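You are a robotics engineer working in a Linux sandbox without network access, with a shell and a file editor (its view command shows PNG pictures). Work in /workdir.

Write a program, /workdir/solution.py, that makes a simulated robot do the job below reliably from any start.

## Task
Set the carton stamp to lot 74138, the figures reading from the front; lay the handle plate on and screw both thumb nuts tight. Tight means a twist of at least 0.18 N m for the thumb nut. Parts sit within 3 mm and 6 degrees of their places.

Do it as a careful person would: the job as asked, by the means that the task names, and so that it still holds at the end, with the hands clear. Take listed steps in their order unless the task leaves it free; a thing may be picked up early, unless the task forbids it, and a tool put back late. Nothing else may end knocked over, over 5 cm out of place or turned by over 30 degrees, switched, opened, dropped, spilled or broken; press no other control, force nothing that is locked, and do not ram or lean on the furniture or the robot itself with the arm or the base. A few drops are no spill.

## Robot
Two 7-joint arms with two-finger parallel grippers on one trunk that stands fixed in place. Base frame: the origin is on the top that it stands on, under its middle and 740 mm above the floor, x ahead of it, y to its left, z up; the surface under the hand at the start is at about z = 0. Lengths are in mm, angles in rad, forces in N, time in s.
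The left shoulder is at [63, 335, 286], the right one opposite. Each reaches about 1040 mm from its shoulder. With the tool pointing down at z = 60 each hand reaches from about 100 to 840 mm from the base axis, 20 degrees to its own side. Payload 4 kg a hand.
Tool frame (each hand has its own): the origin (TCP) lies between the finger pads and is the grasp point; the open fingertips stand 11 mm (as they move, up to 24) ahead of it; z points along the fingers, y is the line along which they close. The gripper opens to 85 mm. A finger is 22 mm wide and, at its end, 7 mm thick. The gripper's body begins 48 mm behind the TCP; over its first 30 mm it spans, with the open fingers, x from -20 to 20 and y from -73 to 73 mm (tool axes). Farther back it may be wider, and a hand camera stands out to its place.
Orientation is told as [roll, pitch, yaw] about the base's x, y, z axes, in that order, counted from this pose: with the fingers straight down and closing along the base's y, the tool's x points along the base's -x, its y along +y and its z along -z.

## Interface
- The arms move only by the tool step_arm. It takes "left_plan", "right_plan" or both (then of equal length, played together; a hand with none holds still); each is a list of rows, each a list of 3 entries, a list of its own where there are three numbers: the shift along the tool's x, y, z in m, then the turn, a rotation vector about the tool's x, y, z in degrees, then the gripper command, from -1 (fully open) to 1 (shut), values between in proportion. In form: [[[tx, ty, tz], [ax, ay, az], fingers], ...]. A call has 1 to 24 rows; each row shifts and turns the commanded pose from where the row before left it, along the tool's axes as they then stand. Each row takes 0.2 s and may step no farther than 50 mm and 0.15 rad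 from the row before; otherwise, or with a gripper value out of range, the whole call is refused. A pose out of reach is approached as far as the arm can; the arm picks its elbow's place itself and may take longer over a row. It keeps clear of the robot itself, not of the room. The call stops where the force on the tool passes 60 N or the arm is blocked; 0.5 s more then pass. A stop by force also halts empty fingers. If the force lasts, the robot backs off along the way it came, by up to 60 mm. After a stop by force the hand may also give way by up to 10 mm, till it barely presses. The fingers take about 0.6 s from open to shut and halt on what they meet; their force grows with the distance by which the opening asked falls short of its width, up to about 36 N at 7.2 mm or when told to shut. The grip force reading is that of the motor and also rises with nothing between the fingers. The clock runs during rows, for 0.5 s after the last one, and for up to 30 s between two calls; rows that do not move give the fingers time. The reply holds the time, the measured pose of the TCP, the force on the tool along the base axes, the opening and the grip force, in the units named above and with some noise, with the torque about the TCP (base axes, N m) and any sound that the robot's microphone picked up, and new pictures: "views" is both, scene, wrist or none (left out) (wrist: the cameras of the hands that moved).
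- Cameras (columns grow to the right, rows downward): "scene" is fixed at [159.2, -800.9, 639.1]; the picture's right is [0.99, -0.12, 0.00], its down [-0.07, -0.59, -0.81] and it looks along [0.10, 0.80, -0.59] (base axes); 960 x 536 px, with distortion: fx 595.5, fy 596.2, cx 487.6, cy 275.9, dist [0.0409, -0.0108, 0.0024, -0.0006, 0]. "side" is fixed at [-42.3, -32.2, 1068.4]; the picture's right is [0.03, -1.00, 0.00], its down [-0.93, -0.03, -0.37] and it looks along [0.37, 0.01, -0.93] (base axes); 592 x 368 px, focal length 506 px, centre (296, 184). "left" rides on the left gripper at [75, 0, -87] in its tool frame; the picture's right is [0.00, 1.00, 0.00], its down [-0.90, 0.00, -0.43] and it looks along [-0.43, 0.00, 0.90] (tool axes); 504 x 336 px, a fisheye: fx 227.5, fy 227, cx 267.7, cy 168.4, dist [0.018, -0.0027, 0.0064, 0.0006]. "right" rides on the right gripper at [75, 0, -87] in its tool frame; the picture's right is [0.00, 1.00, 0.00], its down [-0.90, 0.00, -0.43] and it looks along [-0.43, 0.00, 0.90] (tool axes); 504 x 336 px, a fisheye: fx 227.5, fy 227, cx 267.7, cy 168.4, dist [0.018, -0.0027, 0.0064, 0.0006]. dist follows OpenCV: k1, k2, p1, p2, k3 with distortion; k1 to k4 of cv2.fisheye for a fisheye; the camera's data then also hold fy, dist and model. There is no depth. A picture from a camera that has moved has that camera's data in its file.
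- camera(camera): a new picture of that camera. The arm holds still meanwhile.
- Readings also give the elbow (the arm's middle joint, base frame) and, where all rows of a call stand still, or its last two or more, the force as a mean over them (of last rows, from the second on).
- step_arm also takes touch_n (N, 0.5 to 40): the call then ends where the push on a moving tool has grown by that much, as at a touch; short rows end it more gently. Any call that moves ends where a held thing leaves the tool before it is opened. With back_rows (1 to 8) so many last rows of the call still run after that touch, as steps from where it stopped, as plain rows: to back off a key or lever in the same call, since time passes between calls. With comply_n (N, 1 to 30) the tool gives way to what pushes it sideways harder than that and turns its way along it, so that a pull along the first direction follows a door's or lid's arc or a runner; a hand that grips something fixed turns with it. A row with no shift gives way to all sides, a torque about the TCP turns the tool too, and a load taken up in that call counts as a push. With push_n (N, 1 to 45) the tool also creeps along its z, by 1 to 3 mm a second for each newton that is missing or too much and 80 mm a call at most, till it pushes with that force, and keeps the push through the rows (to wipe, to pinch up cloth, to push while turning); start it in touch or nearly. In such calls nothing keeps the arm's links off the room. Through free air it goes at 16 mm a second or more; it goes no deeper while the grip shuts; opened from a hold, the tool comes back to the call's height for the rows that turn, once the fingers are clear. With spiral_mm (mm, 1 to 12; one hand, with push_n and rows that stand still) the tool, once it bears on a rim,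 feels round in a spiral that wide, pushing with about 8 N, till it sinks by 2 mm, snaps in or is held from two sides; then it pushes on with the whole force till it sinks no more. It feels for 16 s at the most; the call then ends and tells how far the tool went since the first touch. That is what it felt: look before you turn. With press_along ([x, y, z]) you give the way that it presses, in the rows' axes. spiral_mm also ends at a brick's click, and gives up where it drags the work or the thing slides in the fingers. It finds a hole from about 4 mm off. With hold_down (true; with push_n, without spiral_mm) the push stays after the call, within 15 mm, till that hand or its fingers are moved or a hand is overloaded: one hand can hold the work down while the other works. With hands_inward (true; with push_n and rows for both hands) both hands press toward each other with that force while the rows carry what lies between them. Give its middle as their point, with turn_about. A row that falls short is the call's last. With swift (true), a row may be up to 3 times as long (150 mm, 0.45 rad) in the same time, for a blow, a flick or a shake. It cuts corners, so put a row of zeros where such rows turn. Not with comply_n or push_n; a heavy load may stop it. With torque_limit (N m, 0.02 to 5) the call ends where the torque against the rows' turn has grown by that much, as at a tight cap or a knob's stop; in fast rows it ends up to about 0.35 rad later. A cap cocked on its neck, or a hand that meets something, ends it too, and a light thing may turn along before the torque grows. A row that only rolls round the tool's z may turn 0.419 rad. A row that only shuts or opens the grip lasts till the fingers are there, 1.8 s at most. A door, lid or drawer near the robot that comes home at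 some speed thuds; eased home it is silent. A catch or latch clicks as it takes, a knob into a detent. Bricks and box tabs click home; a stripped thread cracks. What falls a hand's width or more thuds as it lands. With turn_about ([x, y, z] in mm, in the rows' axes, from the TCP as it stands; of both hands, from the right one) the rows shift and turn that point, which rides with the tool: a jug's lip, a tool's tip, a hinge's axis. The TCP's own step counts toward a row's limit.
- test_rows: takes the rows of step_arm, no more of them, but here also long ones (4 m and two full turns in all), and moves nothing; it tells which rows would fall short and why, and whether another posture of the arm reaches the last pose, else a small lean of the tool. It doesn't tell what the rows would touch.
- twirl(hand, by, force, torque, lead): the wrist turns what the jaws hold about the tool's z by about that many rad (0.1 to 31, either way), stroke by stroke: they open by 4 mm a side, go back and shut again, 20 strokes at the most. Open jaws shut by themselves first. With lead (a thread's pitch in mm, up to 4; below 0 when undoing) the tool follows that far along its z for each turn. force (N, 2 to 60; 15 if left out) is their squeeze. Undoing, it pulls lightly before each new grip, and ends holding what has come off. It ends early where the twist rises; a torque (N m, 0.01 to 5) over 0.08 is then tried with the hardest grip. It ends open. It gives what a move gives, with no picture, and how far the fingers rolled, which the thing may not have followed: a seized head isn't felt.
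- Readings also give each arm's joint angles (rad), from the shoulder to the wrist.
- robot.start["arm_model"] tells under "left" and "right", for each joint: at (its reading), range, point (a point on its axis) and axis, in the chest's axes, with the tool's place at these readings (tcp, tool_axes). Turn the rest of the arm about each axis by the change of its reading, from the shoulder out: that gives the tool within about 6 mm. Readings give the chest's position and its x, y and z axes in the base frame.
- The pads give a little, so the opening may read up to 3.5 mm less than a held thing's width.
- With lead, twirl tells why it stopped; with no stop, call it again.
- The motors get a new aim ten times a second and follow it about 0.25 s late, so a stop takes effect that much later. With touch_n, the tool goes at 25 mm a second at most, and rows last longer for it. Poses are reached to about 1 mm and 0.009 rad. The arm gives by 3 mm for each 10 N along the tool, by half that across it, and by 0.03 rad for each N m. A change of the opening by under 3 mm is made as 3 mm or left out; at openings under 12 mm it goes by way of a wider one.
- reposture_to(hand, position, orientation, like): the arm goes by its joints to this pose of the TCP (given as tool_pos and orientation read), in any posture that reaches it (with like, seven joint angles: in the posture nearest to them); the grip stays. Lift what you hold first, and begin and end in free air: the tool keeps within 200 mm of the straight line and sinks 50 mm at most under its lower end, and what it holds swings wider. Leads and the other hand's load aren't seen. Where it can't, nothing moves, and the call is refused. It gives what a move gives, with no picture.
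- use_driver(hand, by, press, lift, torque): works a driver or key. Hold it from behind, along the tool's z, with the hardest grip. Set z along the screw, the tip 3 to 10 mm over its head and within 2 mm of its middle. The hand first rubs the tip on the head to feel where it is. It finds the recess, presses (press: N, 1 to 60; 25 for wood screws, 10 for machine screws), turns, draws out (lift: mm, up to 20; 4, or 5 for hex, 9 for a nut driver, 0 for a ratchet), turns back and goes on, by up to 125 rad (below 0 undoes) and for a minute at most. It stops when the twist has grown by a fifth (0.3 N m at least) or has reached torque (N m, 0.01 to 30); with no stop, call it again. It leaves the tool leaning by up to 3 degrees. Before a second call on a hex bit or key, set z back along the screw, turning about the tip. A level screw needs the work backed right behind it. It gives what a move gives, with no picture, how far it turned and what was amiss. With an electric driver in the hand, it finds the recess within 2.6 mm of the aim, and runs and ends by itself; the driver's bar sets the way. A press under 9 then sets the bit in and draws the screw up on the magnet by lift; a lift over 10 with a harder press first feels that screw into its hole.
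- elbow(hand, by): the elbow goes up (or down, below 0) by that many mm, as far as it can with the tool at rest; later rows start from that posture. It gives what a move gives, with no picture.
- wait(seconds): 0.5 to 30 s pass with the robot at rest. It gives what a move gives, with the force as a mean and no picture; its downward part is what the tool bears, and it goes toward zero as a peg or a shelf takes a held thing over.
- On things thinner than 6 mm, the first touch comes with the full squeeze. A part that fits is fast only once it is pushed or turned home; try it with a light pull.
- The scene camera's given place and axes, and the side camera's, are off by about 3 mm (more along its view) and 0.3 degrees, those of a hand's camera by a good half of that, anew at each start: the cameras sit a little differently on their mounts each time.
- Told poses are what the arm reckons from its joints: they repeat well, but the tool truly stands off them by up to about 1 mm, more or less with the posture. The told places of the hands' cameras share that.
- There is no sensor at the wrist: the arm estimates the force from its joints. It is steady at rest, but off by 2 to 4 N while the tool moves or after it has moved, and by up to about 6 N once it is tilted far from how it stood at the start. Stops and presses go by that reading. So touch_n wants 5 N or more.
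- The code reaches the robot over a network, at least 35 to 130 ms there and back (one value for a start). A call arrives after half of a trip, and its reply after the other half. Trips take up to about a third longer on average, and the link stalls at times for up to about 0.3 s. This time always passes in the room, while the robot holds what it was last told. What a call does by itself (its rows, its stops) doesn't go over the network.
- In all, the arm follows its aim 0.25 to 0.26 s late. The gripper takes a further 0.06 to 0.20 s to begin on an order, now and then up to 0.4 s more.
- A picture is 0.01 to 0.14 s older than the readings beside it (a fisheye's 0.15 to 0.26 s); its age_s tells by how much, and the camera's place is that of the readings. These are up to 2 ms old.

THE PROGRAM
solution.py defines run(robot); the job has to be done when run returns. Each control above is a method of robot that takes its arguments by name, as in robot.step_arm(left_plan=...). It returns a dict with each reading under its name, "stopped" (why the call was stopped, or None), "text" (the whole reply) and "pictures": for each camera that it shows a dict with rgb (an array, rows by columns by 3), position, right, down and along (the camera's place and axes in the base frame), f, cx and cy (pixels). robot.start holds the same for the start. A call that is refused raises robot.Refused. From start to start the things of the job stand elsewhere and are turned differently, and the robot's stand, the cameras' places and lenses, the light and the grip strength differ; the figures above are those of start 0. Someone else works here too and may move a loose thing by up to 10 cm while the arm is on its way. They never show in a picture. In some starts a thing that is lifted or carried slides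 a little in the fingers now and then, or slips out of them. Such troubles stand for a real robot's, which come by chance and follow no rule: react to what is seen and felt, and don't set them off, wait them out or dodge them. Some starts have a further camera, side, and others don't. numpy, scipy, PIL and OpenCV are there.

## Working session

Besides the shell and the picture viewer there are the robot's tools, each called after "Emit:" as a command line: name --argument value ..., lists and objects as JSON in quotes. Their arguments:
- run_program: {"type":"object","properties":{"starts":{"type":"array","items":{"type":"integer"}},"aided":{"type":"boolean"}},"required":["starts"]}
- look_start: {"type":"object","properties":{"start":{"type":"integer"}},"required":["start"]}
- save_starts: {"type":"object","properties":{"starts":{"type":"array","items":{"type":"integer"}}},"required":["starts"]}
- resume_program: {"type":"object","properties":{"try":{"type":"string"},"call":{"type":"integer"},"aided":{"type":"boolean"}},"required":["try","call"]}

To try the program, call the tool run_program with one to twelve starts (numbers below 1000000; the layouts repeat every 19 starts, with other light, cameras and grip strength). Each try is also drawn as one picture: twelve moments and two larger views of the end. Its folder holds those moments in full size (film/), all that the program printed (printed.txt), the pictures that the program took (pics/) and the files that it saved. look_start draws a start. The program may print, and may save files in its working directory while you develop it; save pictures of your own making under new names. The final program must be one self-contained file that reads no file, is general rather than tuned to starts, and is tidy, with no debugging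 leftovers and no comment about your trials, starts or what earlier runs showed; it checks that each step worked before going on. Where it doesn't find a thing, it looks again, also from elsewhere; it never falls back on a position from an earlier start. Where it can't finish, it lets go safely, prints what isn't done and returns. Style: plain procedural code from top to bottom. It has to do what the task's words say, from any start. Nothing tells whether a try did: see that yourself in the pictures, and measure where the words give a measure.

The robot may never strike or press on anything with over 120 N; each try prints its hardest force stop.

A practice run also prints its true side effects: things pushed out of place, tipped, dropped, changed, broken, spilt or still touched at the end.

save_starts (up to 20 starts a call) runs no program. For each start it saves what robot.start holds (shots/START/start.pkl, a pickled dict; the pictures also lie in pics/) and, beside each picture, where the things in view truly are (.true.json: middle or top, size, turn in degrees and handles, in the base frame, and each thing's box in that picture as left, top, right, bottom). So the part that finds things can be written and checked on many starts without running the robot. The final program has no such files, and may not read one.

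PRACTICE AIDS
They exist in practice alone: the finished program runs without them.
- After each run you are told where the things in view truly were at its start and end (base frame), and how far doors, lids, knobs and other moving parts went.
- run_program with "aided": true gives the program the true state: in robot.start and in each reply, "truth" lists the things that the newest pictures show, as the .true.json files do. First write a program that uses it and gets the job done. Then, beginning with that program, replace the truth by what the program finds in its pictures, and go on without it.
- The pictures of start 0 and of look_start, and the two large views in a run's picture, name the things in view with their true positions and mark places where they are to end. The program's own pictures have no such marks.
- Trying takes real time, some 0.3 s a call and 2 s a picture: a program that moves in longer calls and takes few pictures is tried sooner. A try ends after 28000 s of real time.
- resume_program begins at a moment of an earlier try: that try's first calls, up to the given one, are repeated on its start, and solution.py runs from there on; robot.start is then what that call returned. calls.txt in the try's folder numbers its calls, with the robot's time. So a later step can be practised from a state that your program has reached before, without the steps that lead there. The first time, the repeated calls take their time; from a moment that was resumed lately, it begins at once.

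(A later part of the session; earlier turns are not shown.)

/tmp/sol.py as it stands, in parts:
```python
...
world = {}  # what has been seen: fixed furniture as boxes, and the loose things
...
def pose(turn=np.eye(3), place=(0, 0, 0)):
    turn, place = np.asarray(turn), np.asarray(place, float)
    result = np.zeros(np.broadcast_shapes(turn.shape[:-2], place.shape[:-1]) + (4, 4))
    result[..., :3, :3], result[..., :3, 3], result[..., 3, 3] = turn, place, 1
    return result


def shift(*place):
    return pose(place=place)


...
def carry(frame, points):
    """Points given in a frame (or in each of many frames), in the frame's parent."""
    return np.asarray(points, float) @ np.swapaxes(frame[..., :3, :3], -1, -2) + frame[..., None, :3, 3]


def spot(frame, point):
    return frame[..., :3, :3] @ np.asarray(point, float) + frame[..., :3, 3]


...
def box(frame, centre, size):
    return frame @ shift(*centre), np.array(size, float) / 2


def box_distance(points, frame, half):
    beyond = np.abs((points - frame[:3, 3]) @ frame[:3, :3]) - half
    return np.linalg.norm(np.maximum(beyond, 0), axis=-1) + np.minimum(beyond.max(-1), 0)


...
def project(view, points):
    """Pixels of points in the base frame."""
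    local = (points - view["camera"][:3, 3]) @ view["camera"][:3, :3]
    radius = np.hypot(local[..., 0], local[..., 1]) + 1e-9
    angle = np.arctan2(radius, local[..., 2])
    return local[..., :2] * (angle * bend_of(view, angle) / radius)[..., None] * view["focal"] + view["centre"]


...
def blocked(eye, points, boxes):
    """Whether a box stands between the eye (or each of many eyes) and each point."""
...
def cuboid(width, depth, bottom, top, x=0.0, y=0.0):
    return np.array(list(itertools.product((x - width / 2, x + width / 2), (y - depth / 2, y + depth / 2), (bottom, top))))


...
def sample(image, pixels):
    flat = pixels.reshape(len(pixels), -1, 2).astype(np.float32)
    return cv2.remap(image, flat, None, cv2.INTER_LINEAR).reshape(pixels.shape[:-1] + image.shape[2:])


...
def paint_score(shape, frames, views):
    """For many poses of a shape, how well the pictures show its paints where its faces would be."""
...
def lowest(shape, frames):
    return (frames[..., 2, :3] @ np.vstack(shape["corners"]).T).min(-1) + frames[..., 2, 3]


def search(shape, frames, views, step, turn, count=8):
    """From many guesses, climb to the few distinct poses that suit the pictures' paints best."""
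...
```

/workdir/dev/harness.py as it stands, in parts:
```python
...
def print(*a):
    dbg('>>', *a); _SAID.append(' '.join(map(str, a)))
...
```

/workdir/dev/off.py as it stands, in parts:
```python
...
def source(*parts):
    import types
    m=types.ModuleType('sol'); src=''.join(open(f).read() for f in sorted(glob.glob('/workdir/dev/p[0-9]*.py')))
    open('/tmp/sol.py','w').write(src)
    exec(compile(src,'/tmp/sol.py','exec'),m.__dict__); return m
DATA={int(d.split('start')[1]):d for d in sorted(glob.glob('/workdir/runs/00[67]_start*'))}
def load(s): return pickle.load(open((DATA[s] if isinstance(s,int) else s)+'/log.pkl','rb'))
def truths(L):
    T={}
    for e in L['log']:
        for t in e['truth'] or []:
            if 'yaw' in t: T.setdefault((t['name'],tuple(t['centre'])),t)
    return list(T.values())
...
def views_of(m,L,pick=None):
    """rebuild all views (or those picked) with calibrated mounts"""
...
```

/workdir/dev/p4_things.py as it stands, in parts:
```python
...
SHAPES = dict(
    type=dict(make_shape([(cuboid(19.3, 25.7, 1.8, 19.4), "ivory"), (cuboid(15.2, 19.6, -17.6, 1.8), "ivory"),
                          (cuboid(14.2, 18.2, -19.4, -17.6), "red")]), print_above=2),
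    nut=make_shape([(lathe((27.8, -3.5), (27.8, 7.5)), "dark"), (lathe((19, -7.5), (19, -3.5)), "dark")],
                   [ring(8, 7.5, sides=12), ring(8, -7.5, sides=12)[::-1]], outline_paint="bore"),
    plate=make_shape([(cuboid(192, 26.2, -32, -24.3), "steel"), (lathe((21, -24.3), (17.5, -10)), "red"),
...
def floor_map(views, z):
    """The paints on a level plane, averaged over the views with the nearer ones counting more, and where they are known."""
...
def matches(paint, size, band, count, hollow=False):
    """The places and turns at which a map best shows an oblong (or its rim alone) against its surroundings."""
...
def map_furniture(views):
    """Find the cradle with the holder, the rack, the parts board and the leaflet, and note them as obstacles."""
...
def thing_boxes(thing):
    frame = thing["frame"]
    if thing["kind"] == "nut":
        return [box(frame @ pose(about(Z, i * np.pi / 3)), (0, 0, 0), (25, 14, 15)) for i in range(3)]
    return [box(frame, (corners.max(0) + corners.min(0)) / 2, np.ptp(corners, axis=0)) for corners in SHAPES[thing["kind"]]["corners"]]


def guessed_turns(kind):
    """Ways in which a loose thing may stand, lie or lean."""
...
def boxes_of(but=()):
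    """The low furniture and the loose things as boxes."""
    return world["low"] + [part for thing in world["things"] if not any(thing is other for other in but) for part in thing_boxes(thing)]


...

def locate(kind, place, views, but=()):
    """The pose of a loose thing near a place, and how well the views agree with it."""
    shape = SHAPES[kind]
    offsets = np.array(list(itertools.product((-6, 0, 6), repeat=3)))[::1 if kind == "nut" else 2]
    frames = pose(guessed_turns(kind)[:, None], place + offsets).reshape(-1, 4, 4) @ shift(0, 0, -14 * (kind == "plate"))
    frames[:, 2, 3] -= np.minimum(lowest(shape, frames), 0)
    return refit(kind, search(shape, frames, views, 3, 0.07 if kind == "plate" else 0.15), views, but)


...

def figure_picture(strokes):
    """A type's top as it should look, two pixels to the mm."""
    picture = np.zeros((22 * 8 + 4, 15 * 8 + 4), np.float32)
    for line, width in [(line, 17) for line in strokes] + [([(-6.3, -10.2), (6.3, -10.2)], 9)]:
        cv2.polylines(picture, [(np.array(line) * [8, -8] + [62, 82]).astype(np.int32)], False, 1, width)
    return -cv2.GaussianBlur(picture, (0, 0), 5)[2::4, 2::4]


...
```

View /workdir/start0/pics/000_scene.png

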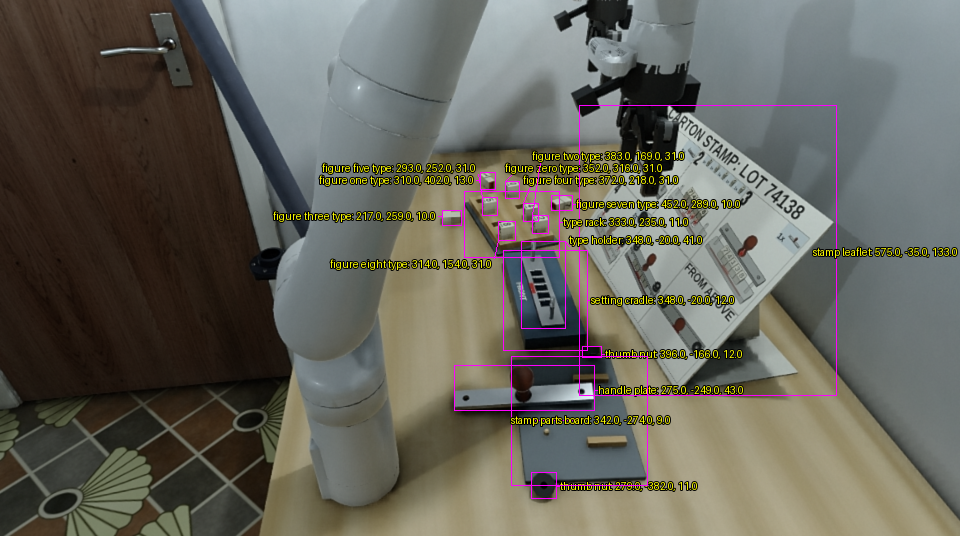

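```bash
cd /workdir && cat > show2.py <<'E'
import json,glob,pickle,sys
for s in range(19):
    T={}
    for f in glob.glob(f'shots/{s}/pics/*.true.json'):
        for t in json.load(open(f))['things']:
            T[(t['name'],tuple(t['centre']))]=t
    o=[]
    for k in sorted(T):
        t=T[k]; n=t['name']; c=[round(v) for v in t['centre']]
        if n.startswith('figure'):
            if n.split()[1] not in 'seven four one three eight': continue
            if t['tilt']==0 and abs(c[2]-30.5)<1: o.append(n.split()[1][:3]+':rack'); continue
            n=n.split()[1][:3]
        elif 'nut' in n: n='nut'
        elif 'plate' in n: n='plate'
        elif 'cradle' in n: o.append(f'C{c[:2]}'.replace(' ','')); continue
        elif 'rack' in n: o.append(f'R{c[:2]}'.replace(' ','')); continue
        elif 'board' in n: o.append(f'B{c[:2]}'.replace(' ','')); continue
        else: continue
        o.append(f"{n}{c}t{t['tilt']:.0f}y{t['yaw']:.0f}".replace(' ',''))
    print(s,*o)
E
python3 show2.py; cat shots/0/pics/000_scene.true.json | head -c 1500
```

```text
0 eig:rack fou:rack one[310,402,13]t90y21 sev[452,289,10]t90y23 thr[217,259,10]t90y177 plate[275,-249,43]t11y172 C[348,-20] B[342,-274] nut[279,-382,11]t42y-65 nut[396,-166,12]t46y-125 R[333,235]
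1 eig:rack fou:rack one[134,154,20]t180y-100 sev[332,325,10]t90y65 thr[374,178,10]t90y129 plate[252,-410,40]t0y161 C[298,-70] B[293,-323] nut[226,-278,16]t0y-74 nut[361,-306,16]t0y115 R[283,185]
2 eig[297,111,10]t90y0 fou:rack one[201,430,20]t180y-11 sev:rack thr:rack plate[230,-191,23]t86y-16 C[248,-20] B[266,-276] nut[251,-388,11]t41y-126 nut[275,-178,16]t0y-87 R[233,235]
3 eig:rack fou[205,263,20]t0y173 one[374,75,10]t85y-127 sev[303,338,10]t90y102 thr:rack plate[335,-351,50]t0y-96 C[298,-70] B[300,-347] nut[226,-261,11]t42y-35 nut[228,-433,16]t0y-98 R[283,185]
4 eig[203,113,20]t37y90 fou:rack one[143,312,13]t90y-75 sev:rack thr[328,152,10]t90y70 plate[331,-442,17]t96y58 C[248,-20] B[248,-313] nut[181,-378,16]t0y21 nut[219,-253,16]t0y78 R[233,235]
5 eig[152,119,10]t90y168 fou[360,106,20]t0y6 one[234,355,13]t90y-11 sev:rack thr[388,130,13]t81y-79 plate[328,-382,48]t10y109 C[298,-70] B[287,-310] nut[246,-313,16]t0y-59 nut[255,-372,16]t0y-172 R[283,185]
6 eig:rack fou[461,150,10]t90y76 one:rack sev[478,196,20]t180y-77 thr[223,270,10]t90y-34 plate[255,-480,15]t86y-179 C[348,-70] B[338,-321] nut[294,-237,16]t0y-171 nut[333,-362,16]t0y-145 R[333,185]
7 eig[208,163,10]t90y-171 fou[481,255,20]t180y-90 one:rack sev:rack thr[208,243,10]t90y-163 plate[406,-255,50]t0y-89 C[348,30] B[371,-255] nut[249,-318,8]t0y101 nut[297,-188,16]t0y91 R[333,285]
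8 eig:rack fou:rack one[293,336,10]t90y85 sev:rack thr:rack plate[287,-409,40]t0y162 C[348,-70] B[332,-346] nut[328,-279,16]t0y88 nut[420,-272,16]t0y71 R[335,187]
9 eig:rack fou[412,246,13]t90y-86 one:rack sev[204,302,13]t81y1 thr:rack plate[332,-353,50]t0y86 C[298,-20] B[307,-311] nut[257,-253,16]t0y-92 nut[365,-208,16]t0y3 R[282,236]
10 eig:rack fou[112,135,13]t90y81 one[255,205,20]t0y68 sev[278,-37,20]t37y90 thr:rack plate[300,-489,40]t0y-124 C[248,-170] B[229,-420] nut[147,-528,8]t0y-108 nut[345,-302,8]t0y-144 R[233,85]
11 eig:rack fou:rack one:rack sev:rack thr:rack plate[345,-217,23]t86y-1 C[298,30] B[288,-225] nut[272,-318,16]t0y55 nut[374,-156,9]t13y-44 R[283,285]
12 eig:rack fou[311,159,20]t0y-49 one[302,350,20]t0y-14 sev[334,238,10]t90y135 thr[180,407,13]t90y2 plate[196,-403,40]t0y-69 C[248,-20] nut[266,-196,13]t48y-106 nut[318,-260,16]t0y108 R[233,235]
13 eig[169,182,10]t90y170 fou:rack one[191,393,10]t90y169 sev:rack thr:rack plate[338,-341,48]t10y-110 C[298,30] B[309,-261] nut[241,-279,16]t0y-156 nut[262,-232,16]t0y-102 R[283,285]
14 eig[213,209,10]t90y4 fou[327,21,20]t0y-85 one[401,325,20]t180y-179 sev:rack thr:rack plate[302,-342,40]t0y-173 C[348,-120] B[342,-417] nut[254,-436,10]t34y-40 nut[428,-283,8]t0y117 R[333,135]
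15 eig:rack fou:rack one[181,221,10]t90y-60 sev[215,-37,19]t37y-90 thr:rack plate[309,-545,46]t9y115 C[248,-170] B[259,-446] nut[149,-507,8]t0y-13 nut[287,-374,16]t0y-107 R[233,85]
16 eig:rack fou[353,191,10]t90y174 one:rack sev:rack thr:rack plate[280,-265,50]t0y-81 C[248,-20] B[246,-271] nut[186,-271,16]t0y26 nut[206,-349,16]t0y-42 R[233,235]
17 eig:rack fou[443,275,10]t90y147 one:rack sev:rack thr:rack plate[392,-307,50]t0y-91 C[348,30] B[341,-261] nut[348,-168,16]t0y-95 nut[414,-163,16]t0y162 R[336,298]
18 eig:rack fou[149,241,10]t90y168 one[266,354,10]t90y73 sev:rack thr:rack plate[324,-415,50]t0y79 C[298,-70] B[303,-373] nut[201,-409,8]t0y-177 nut[267,-316,16]t0y-156 R[285,181]
{"time_s": 0.0, "things": [{"name": "figure seven type", "centre": [452.0, 289.0, 10.0], "size": [20.0, 26.0, 39.0], "yaw": 23.0, "tilt": 90, "foot_top_z": [0.0, 20.0], "box": [551, 195, 572, 210]}, {"name": "figure four type", "centre": [372.0, 218.0, 31.0], "size": [20.0, 26.0, 39.0], "yaw": -78.0, "tilt": 0, "foot_top_z": [11.0, 50.0], "box": [523, 203, 538, 221]}, {"name": "figure one type", "centre": [310.0, 402.0, 13.0], "size": [20.0, 26.0, 39.0], "yaw": 21.0, "tilt": 90, "foot_top_z": [0.0, 26.0], "box": [480, 172, 495, 189]}, {"name": "figure three type", "centre": [217.0, 259.0, 10.0], "size": [20.0, 26.0, 39.0], "yaw": 177.0, "tilt": 90, "foot_top_z": [0.0, 20.0], "box": [442, 210, 461, 225]}, {"name": "figure eight type", "centre": [314.0, 154.0, 31.0], "size": [20.0, 26.0, 39.0], "yaw": -78.0, "tilt": 0, "foot_top_z": [11.0, 50.0], "box": [498, 221, 515, 240]}, {"name": "handle plate", "centre": [275.0, -249.0, 43.0], "size": [192.0, 32.0, 64.0], "yaw": 172.0, "tilt": 11, "foot_top_z": [0.0, 86.0], "box": [454, 365, 594, 410]}, {"name": "thumb nut", "centre": [279.0, -382.0, 11.0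], "size": [28.0, 28.0, 15.0], "yaw": -65.0, "tilt": 42, "foot_top_z": [-7.0, 29.0], "box": [531, 472, 556, 498]}, {"name": "thumb nut", "centre": [396.0, -166.0, 12.0], "size": [28.0, 28.0, 15.0], "yaw": -125.0, "tilt": 46, "foot_top_z": [-7.0, 30.0], "box": [582, 346, 601, 357]}, {"name": "stamp leaflet", "centre": [575.0, -35.0, 133.0], "size": [420.0, 193.0, 265.0], "yaw": -85.0, "til
```

```bash
cd /workdir && python3 - <<'E'
import pickle,numpy as np
for s in range(19):
    st=pickle.load(open(f'shots/{s}/start.pkl','rb'))
    print(s,np.round(st['left_tool_pos']),np.round(st['left_orientation'],1),np.round(st['left_joint angles'][6],1),np.round(st['right_tool_pos']),np.round(st['right_orientation'],1),np.round(st['right_joint angles'][6],1),np.round(st['chest position']))
print(st['arm_model']['left']['range'])
E
grep -h -B3 -A2 "TROUBLE" runs/007_start{3,4,12}/debug.txt | cut -c1-200 | head -50
```

```text
0 [524. 345. 265.] [0. 0. 0.] -2.8 [ 445. -118.  286.] [ 0. -0.  0.] 2.4 [ -0.  -0. 286.]
1 [384. 255. 305.] [0. 0. 0.] 2.9 [ 430. -162.  256.] [0. 0. 0.] 2.4 [  0.  -0. 286.]
2 [401. 482. 285.] [ 0.  0. -0.] -2.6 [376.   6. 316.] [ 0. -0.  0.] 2.3 [  0.  -0. 286.]
3 [402. 224. 335.] [ 0. -0.  0.] 2.8 [451. -92. 270.] [0. 0. 0.] 2.4 [ -0.   0. 286.]
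4 [468. 389. 286.] [ 0.  0. -0.] -2.7 [374. -37. 318.] [0. 0. 0.] 2.4 [  0.  -0. 286.]
5 [440. 318. 303.] [0. 0. 0.] -2.7 [456. -56. 272.] [ 0.  0. -0.] 2.5 [  0.   0. 286.]
6 [488. 238. 257.] [-0.  0.  0.] 2.7 [ 441. -130.  317.] [0. 0. 0.] 2.4 [ -0.  -0. 286.]
7 [451. 541. 280.] [0. 0. 0.] -2.5 [374.  36. 338.] [0. 0. 0.] 2.3 [ -0.   0. 286.]
8 [519. 392. 278.] [0. 0. 0.] -2.7 [ 445. -115.  332.] [ 0. -0.  0.] 2.5 [ -0.  -0. 286.]
9 [405. 480. 276.] [ 0. -0.  0.] -2.5 [376.  -7. 290.] [0. 0. 0.] 2.3 [ -0.   0. 286.]
10 [536.  85. 295.] [0. 0. 0.] 2.5 [ 459. -292.  308.] [0. 0. 0.] 2.4 [  0.   0. 286.]
11 [407. 361. 324.] [ 0. -0.  0.] -2.1 [375.  23. 288.] [0. 0. 0.] 2.3 [  0.  -0. 286.]
12 [434. 405. 269.] [0. 0. 0.] -2.6 [376.  10. 307.] [-0.  0. -0.] 2.3 [ -0.  -0. 286.]
13 [431. 545. 363.] [0. 0. 0.] -2.4 [372.  54. 300.] [0. 0. 0.] 2.3 [  0.   0. 286.]
14 [420. 187. 338.] [0. 0. 0.] 2.5 [ 430. -164.  297.] [0. 0. 0.] 2.5 [ -0.   0. 286.]
15 [459.  24. 362.] [0. 0. 0.] 2.5 [ 352. -297.  354.] [-0. -0. -0.] 2.3 [  0.  -0. 286.]
16 [509. 487. 252.] [0. 0. 0.] -2.5 [374. -42. 291.] [ 0.  0. -0.] 2.4 [  0.  -0. 286.]
17 [381. 498. 331.] [0. 0. 0.] -2.6 [376. -17. 264.] [ 0. -0.  0.] 2.3 [  0.  -0. 286.]
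18 [479. 256. 284.] [-0.  0.  0.] 2.7 [ 434. -153.  302.] [0. 0. 0.] 2.5 [ -0.  -0. 286.]
[[-3.05433, 3.05433], [-2.19911, 2.19911], [-3.05433, 3.05433], [0.03491, 2.53073], [-3.05433, 3.05433], [-2.04204, 2.04204], [-3.05433, 3.05433]]
>> figure four type [205. 263.  20.]
   [77] t=89.2 step_arm r  p=[212.3, 262.4, 82.1] o=[0.003, 0.004, -3.14] gap=85.3 F=[0.7, -1.2, 1.5]
   [80] t=92.0 step_arm r  p=[137.8, 203.3, 54.2] o=[-0.349, 0.004, 2.615] gap=85.3 F=[1.2, 0.6, 1.6]
>> TROUBLE the right arm finds no way to another posture
>> figure seven type [303. 338.  10.]
>> TROUBLE the right arm finds no way to another posture
>> TROUBLE the right arm finds no way to another posture
>> TROUBLE the right arm finds no way to another posture
--
   [83] t=94.0 step_arm r  p=[342.2, 269.1, 91.7] o=[-0.003, -0.004, -1.044] gap=85.2 F=[-0.7, -0.6, 0.9]
   [86] t=95.6 step_arm r  p=[223.6, 200.2, 92.5] o=[0.005, 0.0, -1.044] gap=85.2 F=[1.5, -1.2, -1.4]
>> figure one type [143. 312.  13.]
>> TROUBLE the right arm finds no way to another posture
>> TROUBLE the right arm finds no way to another posture
>> TROUBLE the right arm finds no way to another posture
--
>> figure three type [180. 407.  13.]
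   [92] t=89.2 step_arm l  p=[268.6, 424.4, 47.3] o=[-0.351, -0.005, -1.046] gap=85.2 F=[1.5, 3.0, 0.5]
   [95] t=91.1 step_arm l  p=[243.6, 370.0, 71.9] o=[0.007, 0.347, -0.518] gap=85.2 F=[1.2, -0.8, -1.6]
>> TROUBLE the left arm finds no way to another posture
```

```bash
cd /workdir && python3 - <<'E'
import re
s=open('dev/p4_things.py').read()
a=s.index('def locate('); b=s.index('def figure_picture')
new='''def rough_poses(kind, place, views):
    """A few poses of a loose thing near a place that suit the pictures' paints."""
    shape = SHAPES[kind]
    offsets = np.array(list(itertools.product((-6, 0, 6), repeat=3)))[::1 if kind == "nut" else 2]
    frames = pose(guessed_turns(kind)[:, None], place + offsets).reshape(-1, 4, 4) @ shift(0, 0, -14 * (kind == "plate"))
    frames[:, 2, 3] -= np.minimum(lowest(shape, frames), 0)
    return search(shape, frames, views, 3, 0.07 if kind == "plate" else 0.15)


def showing(views, place, but=()):
    """The views in which a place can be seen, the nearest first."""
    boxes = [part for part in boxes_of(but) if box_distance(place, *part) > 12]
    views = [view for view in views if sample(view["known"], project(view, place + cuboid(20, 20, 0, 0))).mean() > 0.7
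             and not blocked(view["camera"][:3, 3], place, boxes)]
    return sorted(views, key=lambda view: np.linalg.norm(view["camera"][:3, 3] - place))


def sightings(kind, views, near=None):
    """What looks like a thing of that kind in the views and is not yet known, the clearest first."""
    paints, size, heights, sunk = dict(type=(("ivory", "red"), 20, (20, 39, 50), 15), nut=(("dark", "bore"), 24, (15, 23), 8),
                                       plate=(("red",), 28, (22, 45, 66), 10))[kind]
    spots, tried, found = [], [], []
    for z in heights:
        floor = floor_map(views, z)
        for paint in paints:
            width = 8 if paint == "bore" else 15 if (kind, paint) == ("type", "red") else size
            spots += [(match, frame[:3, 3] + (z - sunk) * Z) for match, frame in matches(floor[paint], (width, width), 10, 40)]
    taken = [part for thing in world["things"] for part in thing_boxes(thing)]
    taken += world["tall"] + world["clutter"] + [box(world["holder"], (0, 0, 0), (192, 40, 20))]
    for match, place in sorted(spots, key=lambda spot: -spot[0]):
        if match < 0.3 or len(tried) > 15 or place[1] < -700 or (near is not None and np.linalg.norm((place - near)[:2]) > 150):
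            continue
        if min(box_distance(place, *part) for part in taken) < 5 or any(np.linalg.norm(place - other) < 17 for other in tried):
            continue
        tried.append(place)
        seeing = showing(views, place)[:3]
        if seeing:
            frame = rough_poses(kind, place, seeing)[0]
            paint = paint_score(SHAPES[kind], frame[None], seeing)[0]
            if min(box_distance(frame[:3, 3], *part) for part in taken) > 3:
                found.append(dict(kind=kind, frame=frame, score=match + paint, dbg=(match, paint, len(seeing))))
                taken += thing_boxes(found[-1]) * int(paint > 0.3)
    return sorted(found, key=lambda thing: -thing["score"])


'''
open('dev/p4_things.py','w').write(s[:a]+new+s[b:])
E
cat > /tmp/t2.py <<'E'
import sys,time; sys.path.insert(0,'dev')
from off import *
m=source(); D=[]; m.dbg=lambda *a:D.append(a)
for s in list(DATA)[int(sys.argv[1])::2]:
    L=load(s); es=views_of(m,L,lambda i,e:i<5); vs=[e['v'] for e in es[:5]]
    m.map_furniture(vs); W=m.world; t0=time.time()
    T=truths(dict(log=L['log'][:5]))
    P={'type':[t['centre'] for t in T if t['name'].startswith('fig')]+list(m.carry(W['rack'],[(-75,35,31),(75,35,31),(-25,-35,31)])),'nut':[t['centre'] for t in T if 'nut' in t['name']],'plate':[t['centre'] for t in T if 'plate' in t['name']]}
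    print(s)
    for kind,n in(('plate',1),('nut',2),('type',8)):
        f=m.sightings(kind,vs); out=[]
        for k,t in enumerate(f):
            d=np.linalg.norm(np.array(P[kind])-t['frame'][:3,3],axis=1).min()
            if d>8 or k>=n-1: out.append(f"{k}:{'ok' if d<8 else f'X{d:.0f}'}{t['frame'][:3,3].round() if d>8 else ''}{np.array(t['dbg'])}".replace('  ',' '))
        print('  ',kind,len(f),*out[:4]); W['things']+=f[:n]
    print('   time',round(time.time()-t0))
E
export OMP_NUM_THREADS=1; python3 /tmp/t2.py 0 > /tmp/o0 2>&1 & python3 /tmp/t2.py 1 > /tmp/o1 2>&1; wait; cat /tmp/o0 /tmp/o1 | tr -s ' '
```

```text
0
 plate 2 0:ok[0.74 0.4 3. ] 1:X242[341. -17. 42.][0.33 0.32 3. ]
 nut 15 1:ok[0.65 0.94 3. ] 2:X81[ 357. -237. 21.][0.36 0.64 3. ] 3:X508[263. 325. 12.][0.63 0.19 1. ] 4:X123[ 292. -231. 16.][0.36 0.46 3. ]
 type 8 2:X10[209. 258. 15.][0.66 0.67 2. ] 4:X10[380. 218. 37.][0.69 0.57 2. ] 5:X8[288. 251. 37.][0.78 0.45 2. ] 7:X10[392. 168. 34.][0.68 0.46 2. ]
 time 10
1
 plate 2 0:ok[0.77 0.68 3. ] 1:X346[297. -67. 44.][0.34 0.45 1. ]
 nut 11 1:ok[0.57 1.14 3. ] 2:X223[297. -67. 9.][0.58 0.87 1. ] 3:X112[ 295. -397. 13.][0.48 0.56 3. ] 4:X222[260. -58. 18.][0.48 0.48 1. ]
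 type 10 0:X15[327. 113. 18.][0.79 0.66 1. ] 1:X9[241. 114. 28.][0.76 0.68 1. ] 3:X9[323. 161. 39.][0.75 0.6 2. ] 5:X12[338. 327. 19.][0.61 0.71 2. ]
 time 10
11
 plate 3 0:ok[0.7 0.29 3. ] 1:ok[0.63 0.25 3. ] 2:X13[ 342. -216. 36.][0.56 0.15 3. ]
 nut 11 1:ok[0.56 1.08 3. ] 2:X90[ 322. -228. 22.][0.5 0.68 3. ] 3:X161[520. -89. 11.][0.37 0.46 1. ] 4:X186[295. 13. 14.][0.33 0.23 3. ]
 type 9 1:X8[323. 304. 27.][0.78 0.65 1. ] 2:X10[243. 357. 23.][0.78 0.61 1. ] 3:X8[323. 261. 37.][0.73 0.54 2. ] 4:X9[324. 209. 37.][0.75 0.5 2. ]
 time 11
14
 plate 3 0:ok[0.74 0.84 3. ] 1:X231[ 343. -114. 43.][0.3 0.48 2. ] 2:X676[409. 326. 42.][ 0.3 -0.46 2. ]
 nut 14 1:ok[0.69 0.86 3. ] 2:X335[309. 30. 13.][0.6 0.04 2. ] 3:X471[273. 162. 19.][0.43 0.15 2. ] 4:X426[275. 115. 15.][0.44 0.11 1. ]
 type 11 1:X8[374. 63. 25.][0.71 0.69 2. ] 3:X10[371. 162. 41.][0.7 0.66 2. ] 4:X11[377. 212. 37.][0.72 0.63 2. ] 6:X18[323. 24. 38.][0.54 0.72 2. ]
 time 11
3
 plate 2 0:ok[0.77 0.57 3. ] 1:X291[289. -64. 46.][0.37 0.61 1. ]
 nut 10 1:ok[0.65 1.08 2. ] 2:X206[294. -67. 8.][0.69 0.66 1. ] 3:X114[ 313. -358. 12.][0.47 0.88 3. ] 4:X210[258. -54. 12.][0.47 0.49 1. ]
 type 8 2:X14[369. 70. 21.][0.61 0.81 2. ] 4:X9[240. 160. 34.][0.72 0.6 2. ] 5:X10[303. 342. 20.][0.65 0.67 2. ] 7:ok[0.7 0.51 2. ]
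 time 10
5
 plate 4 0:ok[0.77 0.16 3. ] 1:ok[0.66 0.16 3. ] 2:ok[0.63 0.17 3. ] 3:X320[288. -65. 46.][0.37 0.12 3. ]
 nut 10 1:X55[ 308. -388. 10.][0.45 0.75 3. ] 2:X240[295. -78. 15.][0.5 0.67 3. ] 3:X46[ 287. -334. 14.][0.39 0.69 2. ] 4:X442[345. 117. 10.][0.61 0.28 3. ]
 type 8 0:X8[232. 357. 21.][0.74 0.66 1. ] 2:X9[323. 212. 38.][0.8 0.54 2. ] 4:X11[145. 123. 18.][0.63 0.64 3. ] 7:ok[0.54 0.6 3. ]
 time 13
7
 plate 2 0:X12[ 409. -258. 39.][0.71 0.54 3. ] 1:X291[335. 28. 48.][0.31 0.34 3. ]
 nut 14 1:ok[0.72 1.03 3. ] 2:X116[ 388. -260. 12.][0.49 0.91 3. ] 3:X90[ 383. -217. 19.][0.47 0.37 3. ] 4:X138[ 386. -327. 17.][0.38 0.14 3. ]
 type 9 6:X9[371. 211. 40.][0.69 0.54 2. ] 7:X12[476. 254. 30.][0.8 0.11 1. ] 8:X9[481. 250. 27.][0.42 0.07 2. ]
 time 11
2
 plate 2 0:ok[0.69 0.35 3. ] 1:X612[187. 419. 46.][ 0.32 -0.49 1. ]
 nut 10 1:X14[ 267. -189. 20.][0.41 0.82 3. ] 2:X134[245. -48. 10.][0.49 0.69 3. ] 3:X97[276. -82. 28.][0.48 0.38 3. ] 4:X523[191. 338. 9.][0.56 0.13 1. ]
 type 9 0:X9[189. 258. 31.][0.73 0.55 2. ] 1:X9[190. 207. 32.][0.74 0.52 2. ] 2:X9[267. 256. 24.][0.81 0.46 2. ] 6:X14[274. 158. 43.][0.78 0.42 2. ]
 time 12
10
 plate 1 0:ok[0.76 0.47 3. ]
 nut 11 1:ok[0.68 1.01 3. ] 2:X259[213. -79. 12.][0.46 1.17 1. ] 3:X162[ 215. -206. 15.][0.46 0.56 2. ] 4:X275[225. -55. 22.][0.51 0.51 2. ]
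 type 10 0:X9[278. -34. 28.][0.63 0.85 2. ] 1:X9[253. 203. 28.][0.68 0.63 2. ] 2:X9[189. 61. 32.][0.75 0.56 2. ] 4:X9[190. 12. 33.][0.72 0.56 2. ]
 time 12
12
 plate 2 0:ok[0.67 0.57 3. ] 1:X389[246. -18. 45.][0.33 0.17 3. ]
 nut 12 1:ok[0.67 1.07 3. ] 2:X369[298. 171. 16.][0.57 0.44 2. ] 3:X530[279. 334. 21.][0.68 0.19 1. ] 4:X534[268. 338. 14.][0.47 0.19 1. ]
 type 9 0:X11[264. 301. 24.][0.86 0.53 1. ] 1:X10[338. 233. 17.][0.65 0.72 2. ] 2:X10[298. 341. 21.][0.66 0.7 1. ] 3:X9[302. 156. 21.][0.65 0.69 2. ]
 time 11
15
 plate 5 0:X380[ 247. -170. 52.][0.35 0.41 2. ] 1:ok[0.74 0.01 3. ] 2:ok[0.7 0.02 3. ] 3:ok[0.6 0. 3. ]
 nut 13 0:X307[211. -76. 10.][0.56 1.3 1. ] 1:ok[0.58 1.15 3. ] 2:ok[0.73 0.84 3. ] 3:X173[ 248. -205. 11.][0.58 0.78 1. ]
 type 13 3:X10[189. 9. 26.][0.78 0.58 2. ] 4:X14[187. 62. 22.][0.75 0.55 2. ] 5:X8[177. 225. 16.][0.63 0.67 2. ] 6:X11[266. 63. 21.][0.79 0.48 2. ]
 time 13
4
 plate 3 0:ok[0.67 0.13 3. ] 1:ok[0.44 0.12 3. ] 2:X24[ 336. -431. 38.][ 0.39 -0.08 3. ]
 nut 12 1:X190[245. -65. 13.][0.46 0.75 3. ] 2:X216[ 431. -291. 21.][0.47 0.58 1. ] 3:X594[193. 340. 17.][0.67 0.3 1. ] 4:X590[232. 337. 9.][0.63 0.3 1. ]
 type 10 0:X13[264. 303. 21.][0.82 0.55 1. ] 2:X11[324. 149. 20.][0.57 0.72 2. ] 3:X9[135. 311. 16.][0.65 0.63 2. ] 7:ok[0.78 0.4 2. ]
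 time 12
6
 plate 5 0:ok[0.73 0.19 3. ] 1:X430[341. -60. 42.][0.31 0.55 1. ] 2:ok[0.54 0.14 3. ] 3:X17[ 255. -476. 32.][0.44 0. 3. ]
 nut 10 1:ok[0.54 1.16 3. ] 2:X151[348. -96. 15.][0.57 0.2 2. ] 3:X185[350. -60. 14.][0.46 0.14 2. ] 4:X501[274. 263. 17.][0.43 0.13 2. ]
 type 9 4:X10[378. 261. 30.][0.69 0.56 2. ] 6:X12[460. 154. 21.][0.55 0.64 2. ] 7:ok[0.83 0.02 2. ] 8:ok[0.56 0.01 2. ]
 time 12
9
 plate 1 0:ok[0.75 0.51 3. ]
 nut 12 1:ok[0.51 0.95 3. ] 2:X122[ 311. -362. 9.][0.42 0.91 3. ] 3:X164[295. -60. 14.][0.46 0.51 3. ] 4:X552[305. 341. 20.][0.64 0.28 1. ]
 type 8 0:X24[221. 309. 37.][0.73 0.93 1. ] 1:X9[320. 307. 26.][0.83 0.61 1. ] 6:X10[239. 158. 30.][0.73 0.52 2. ] 7:X8[325. 162. 37.][0.75 0.43 2. ]
 time 9
```

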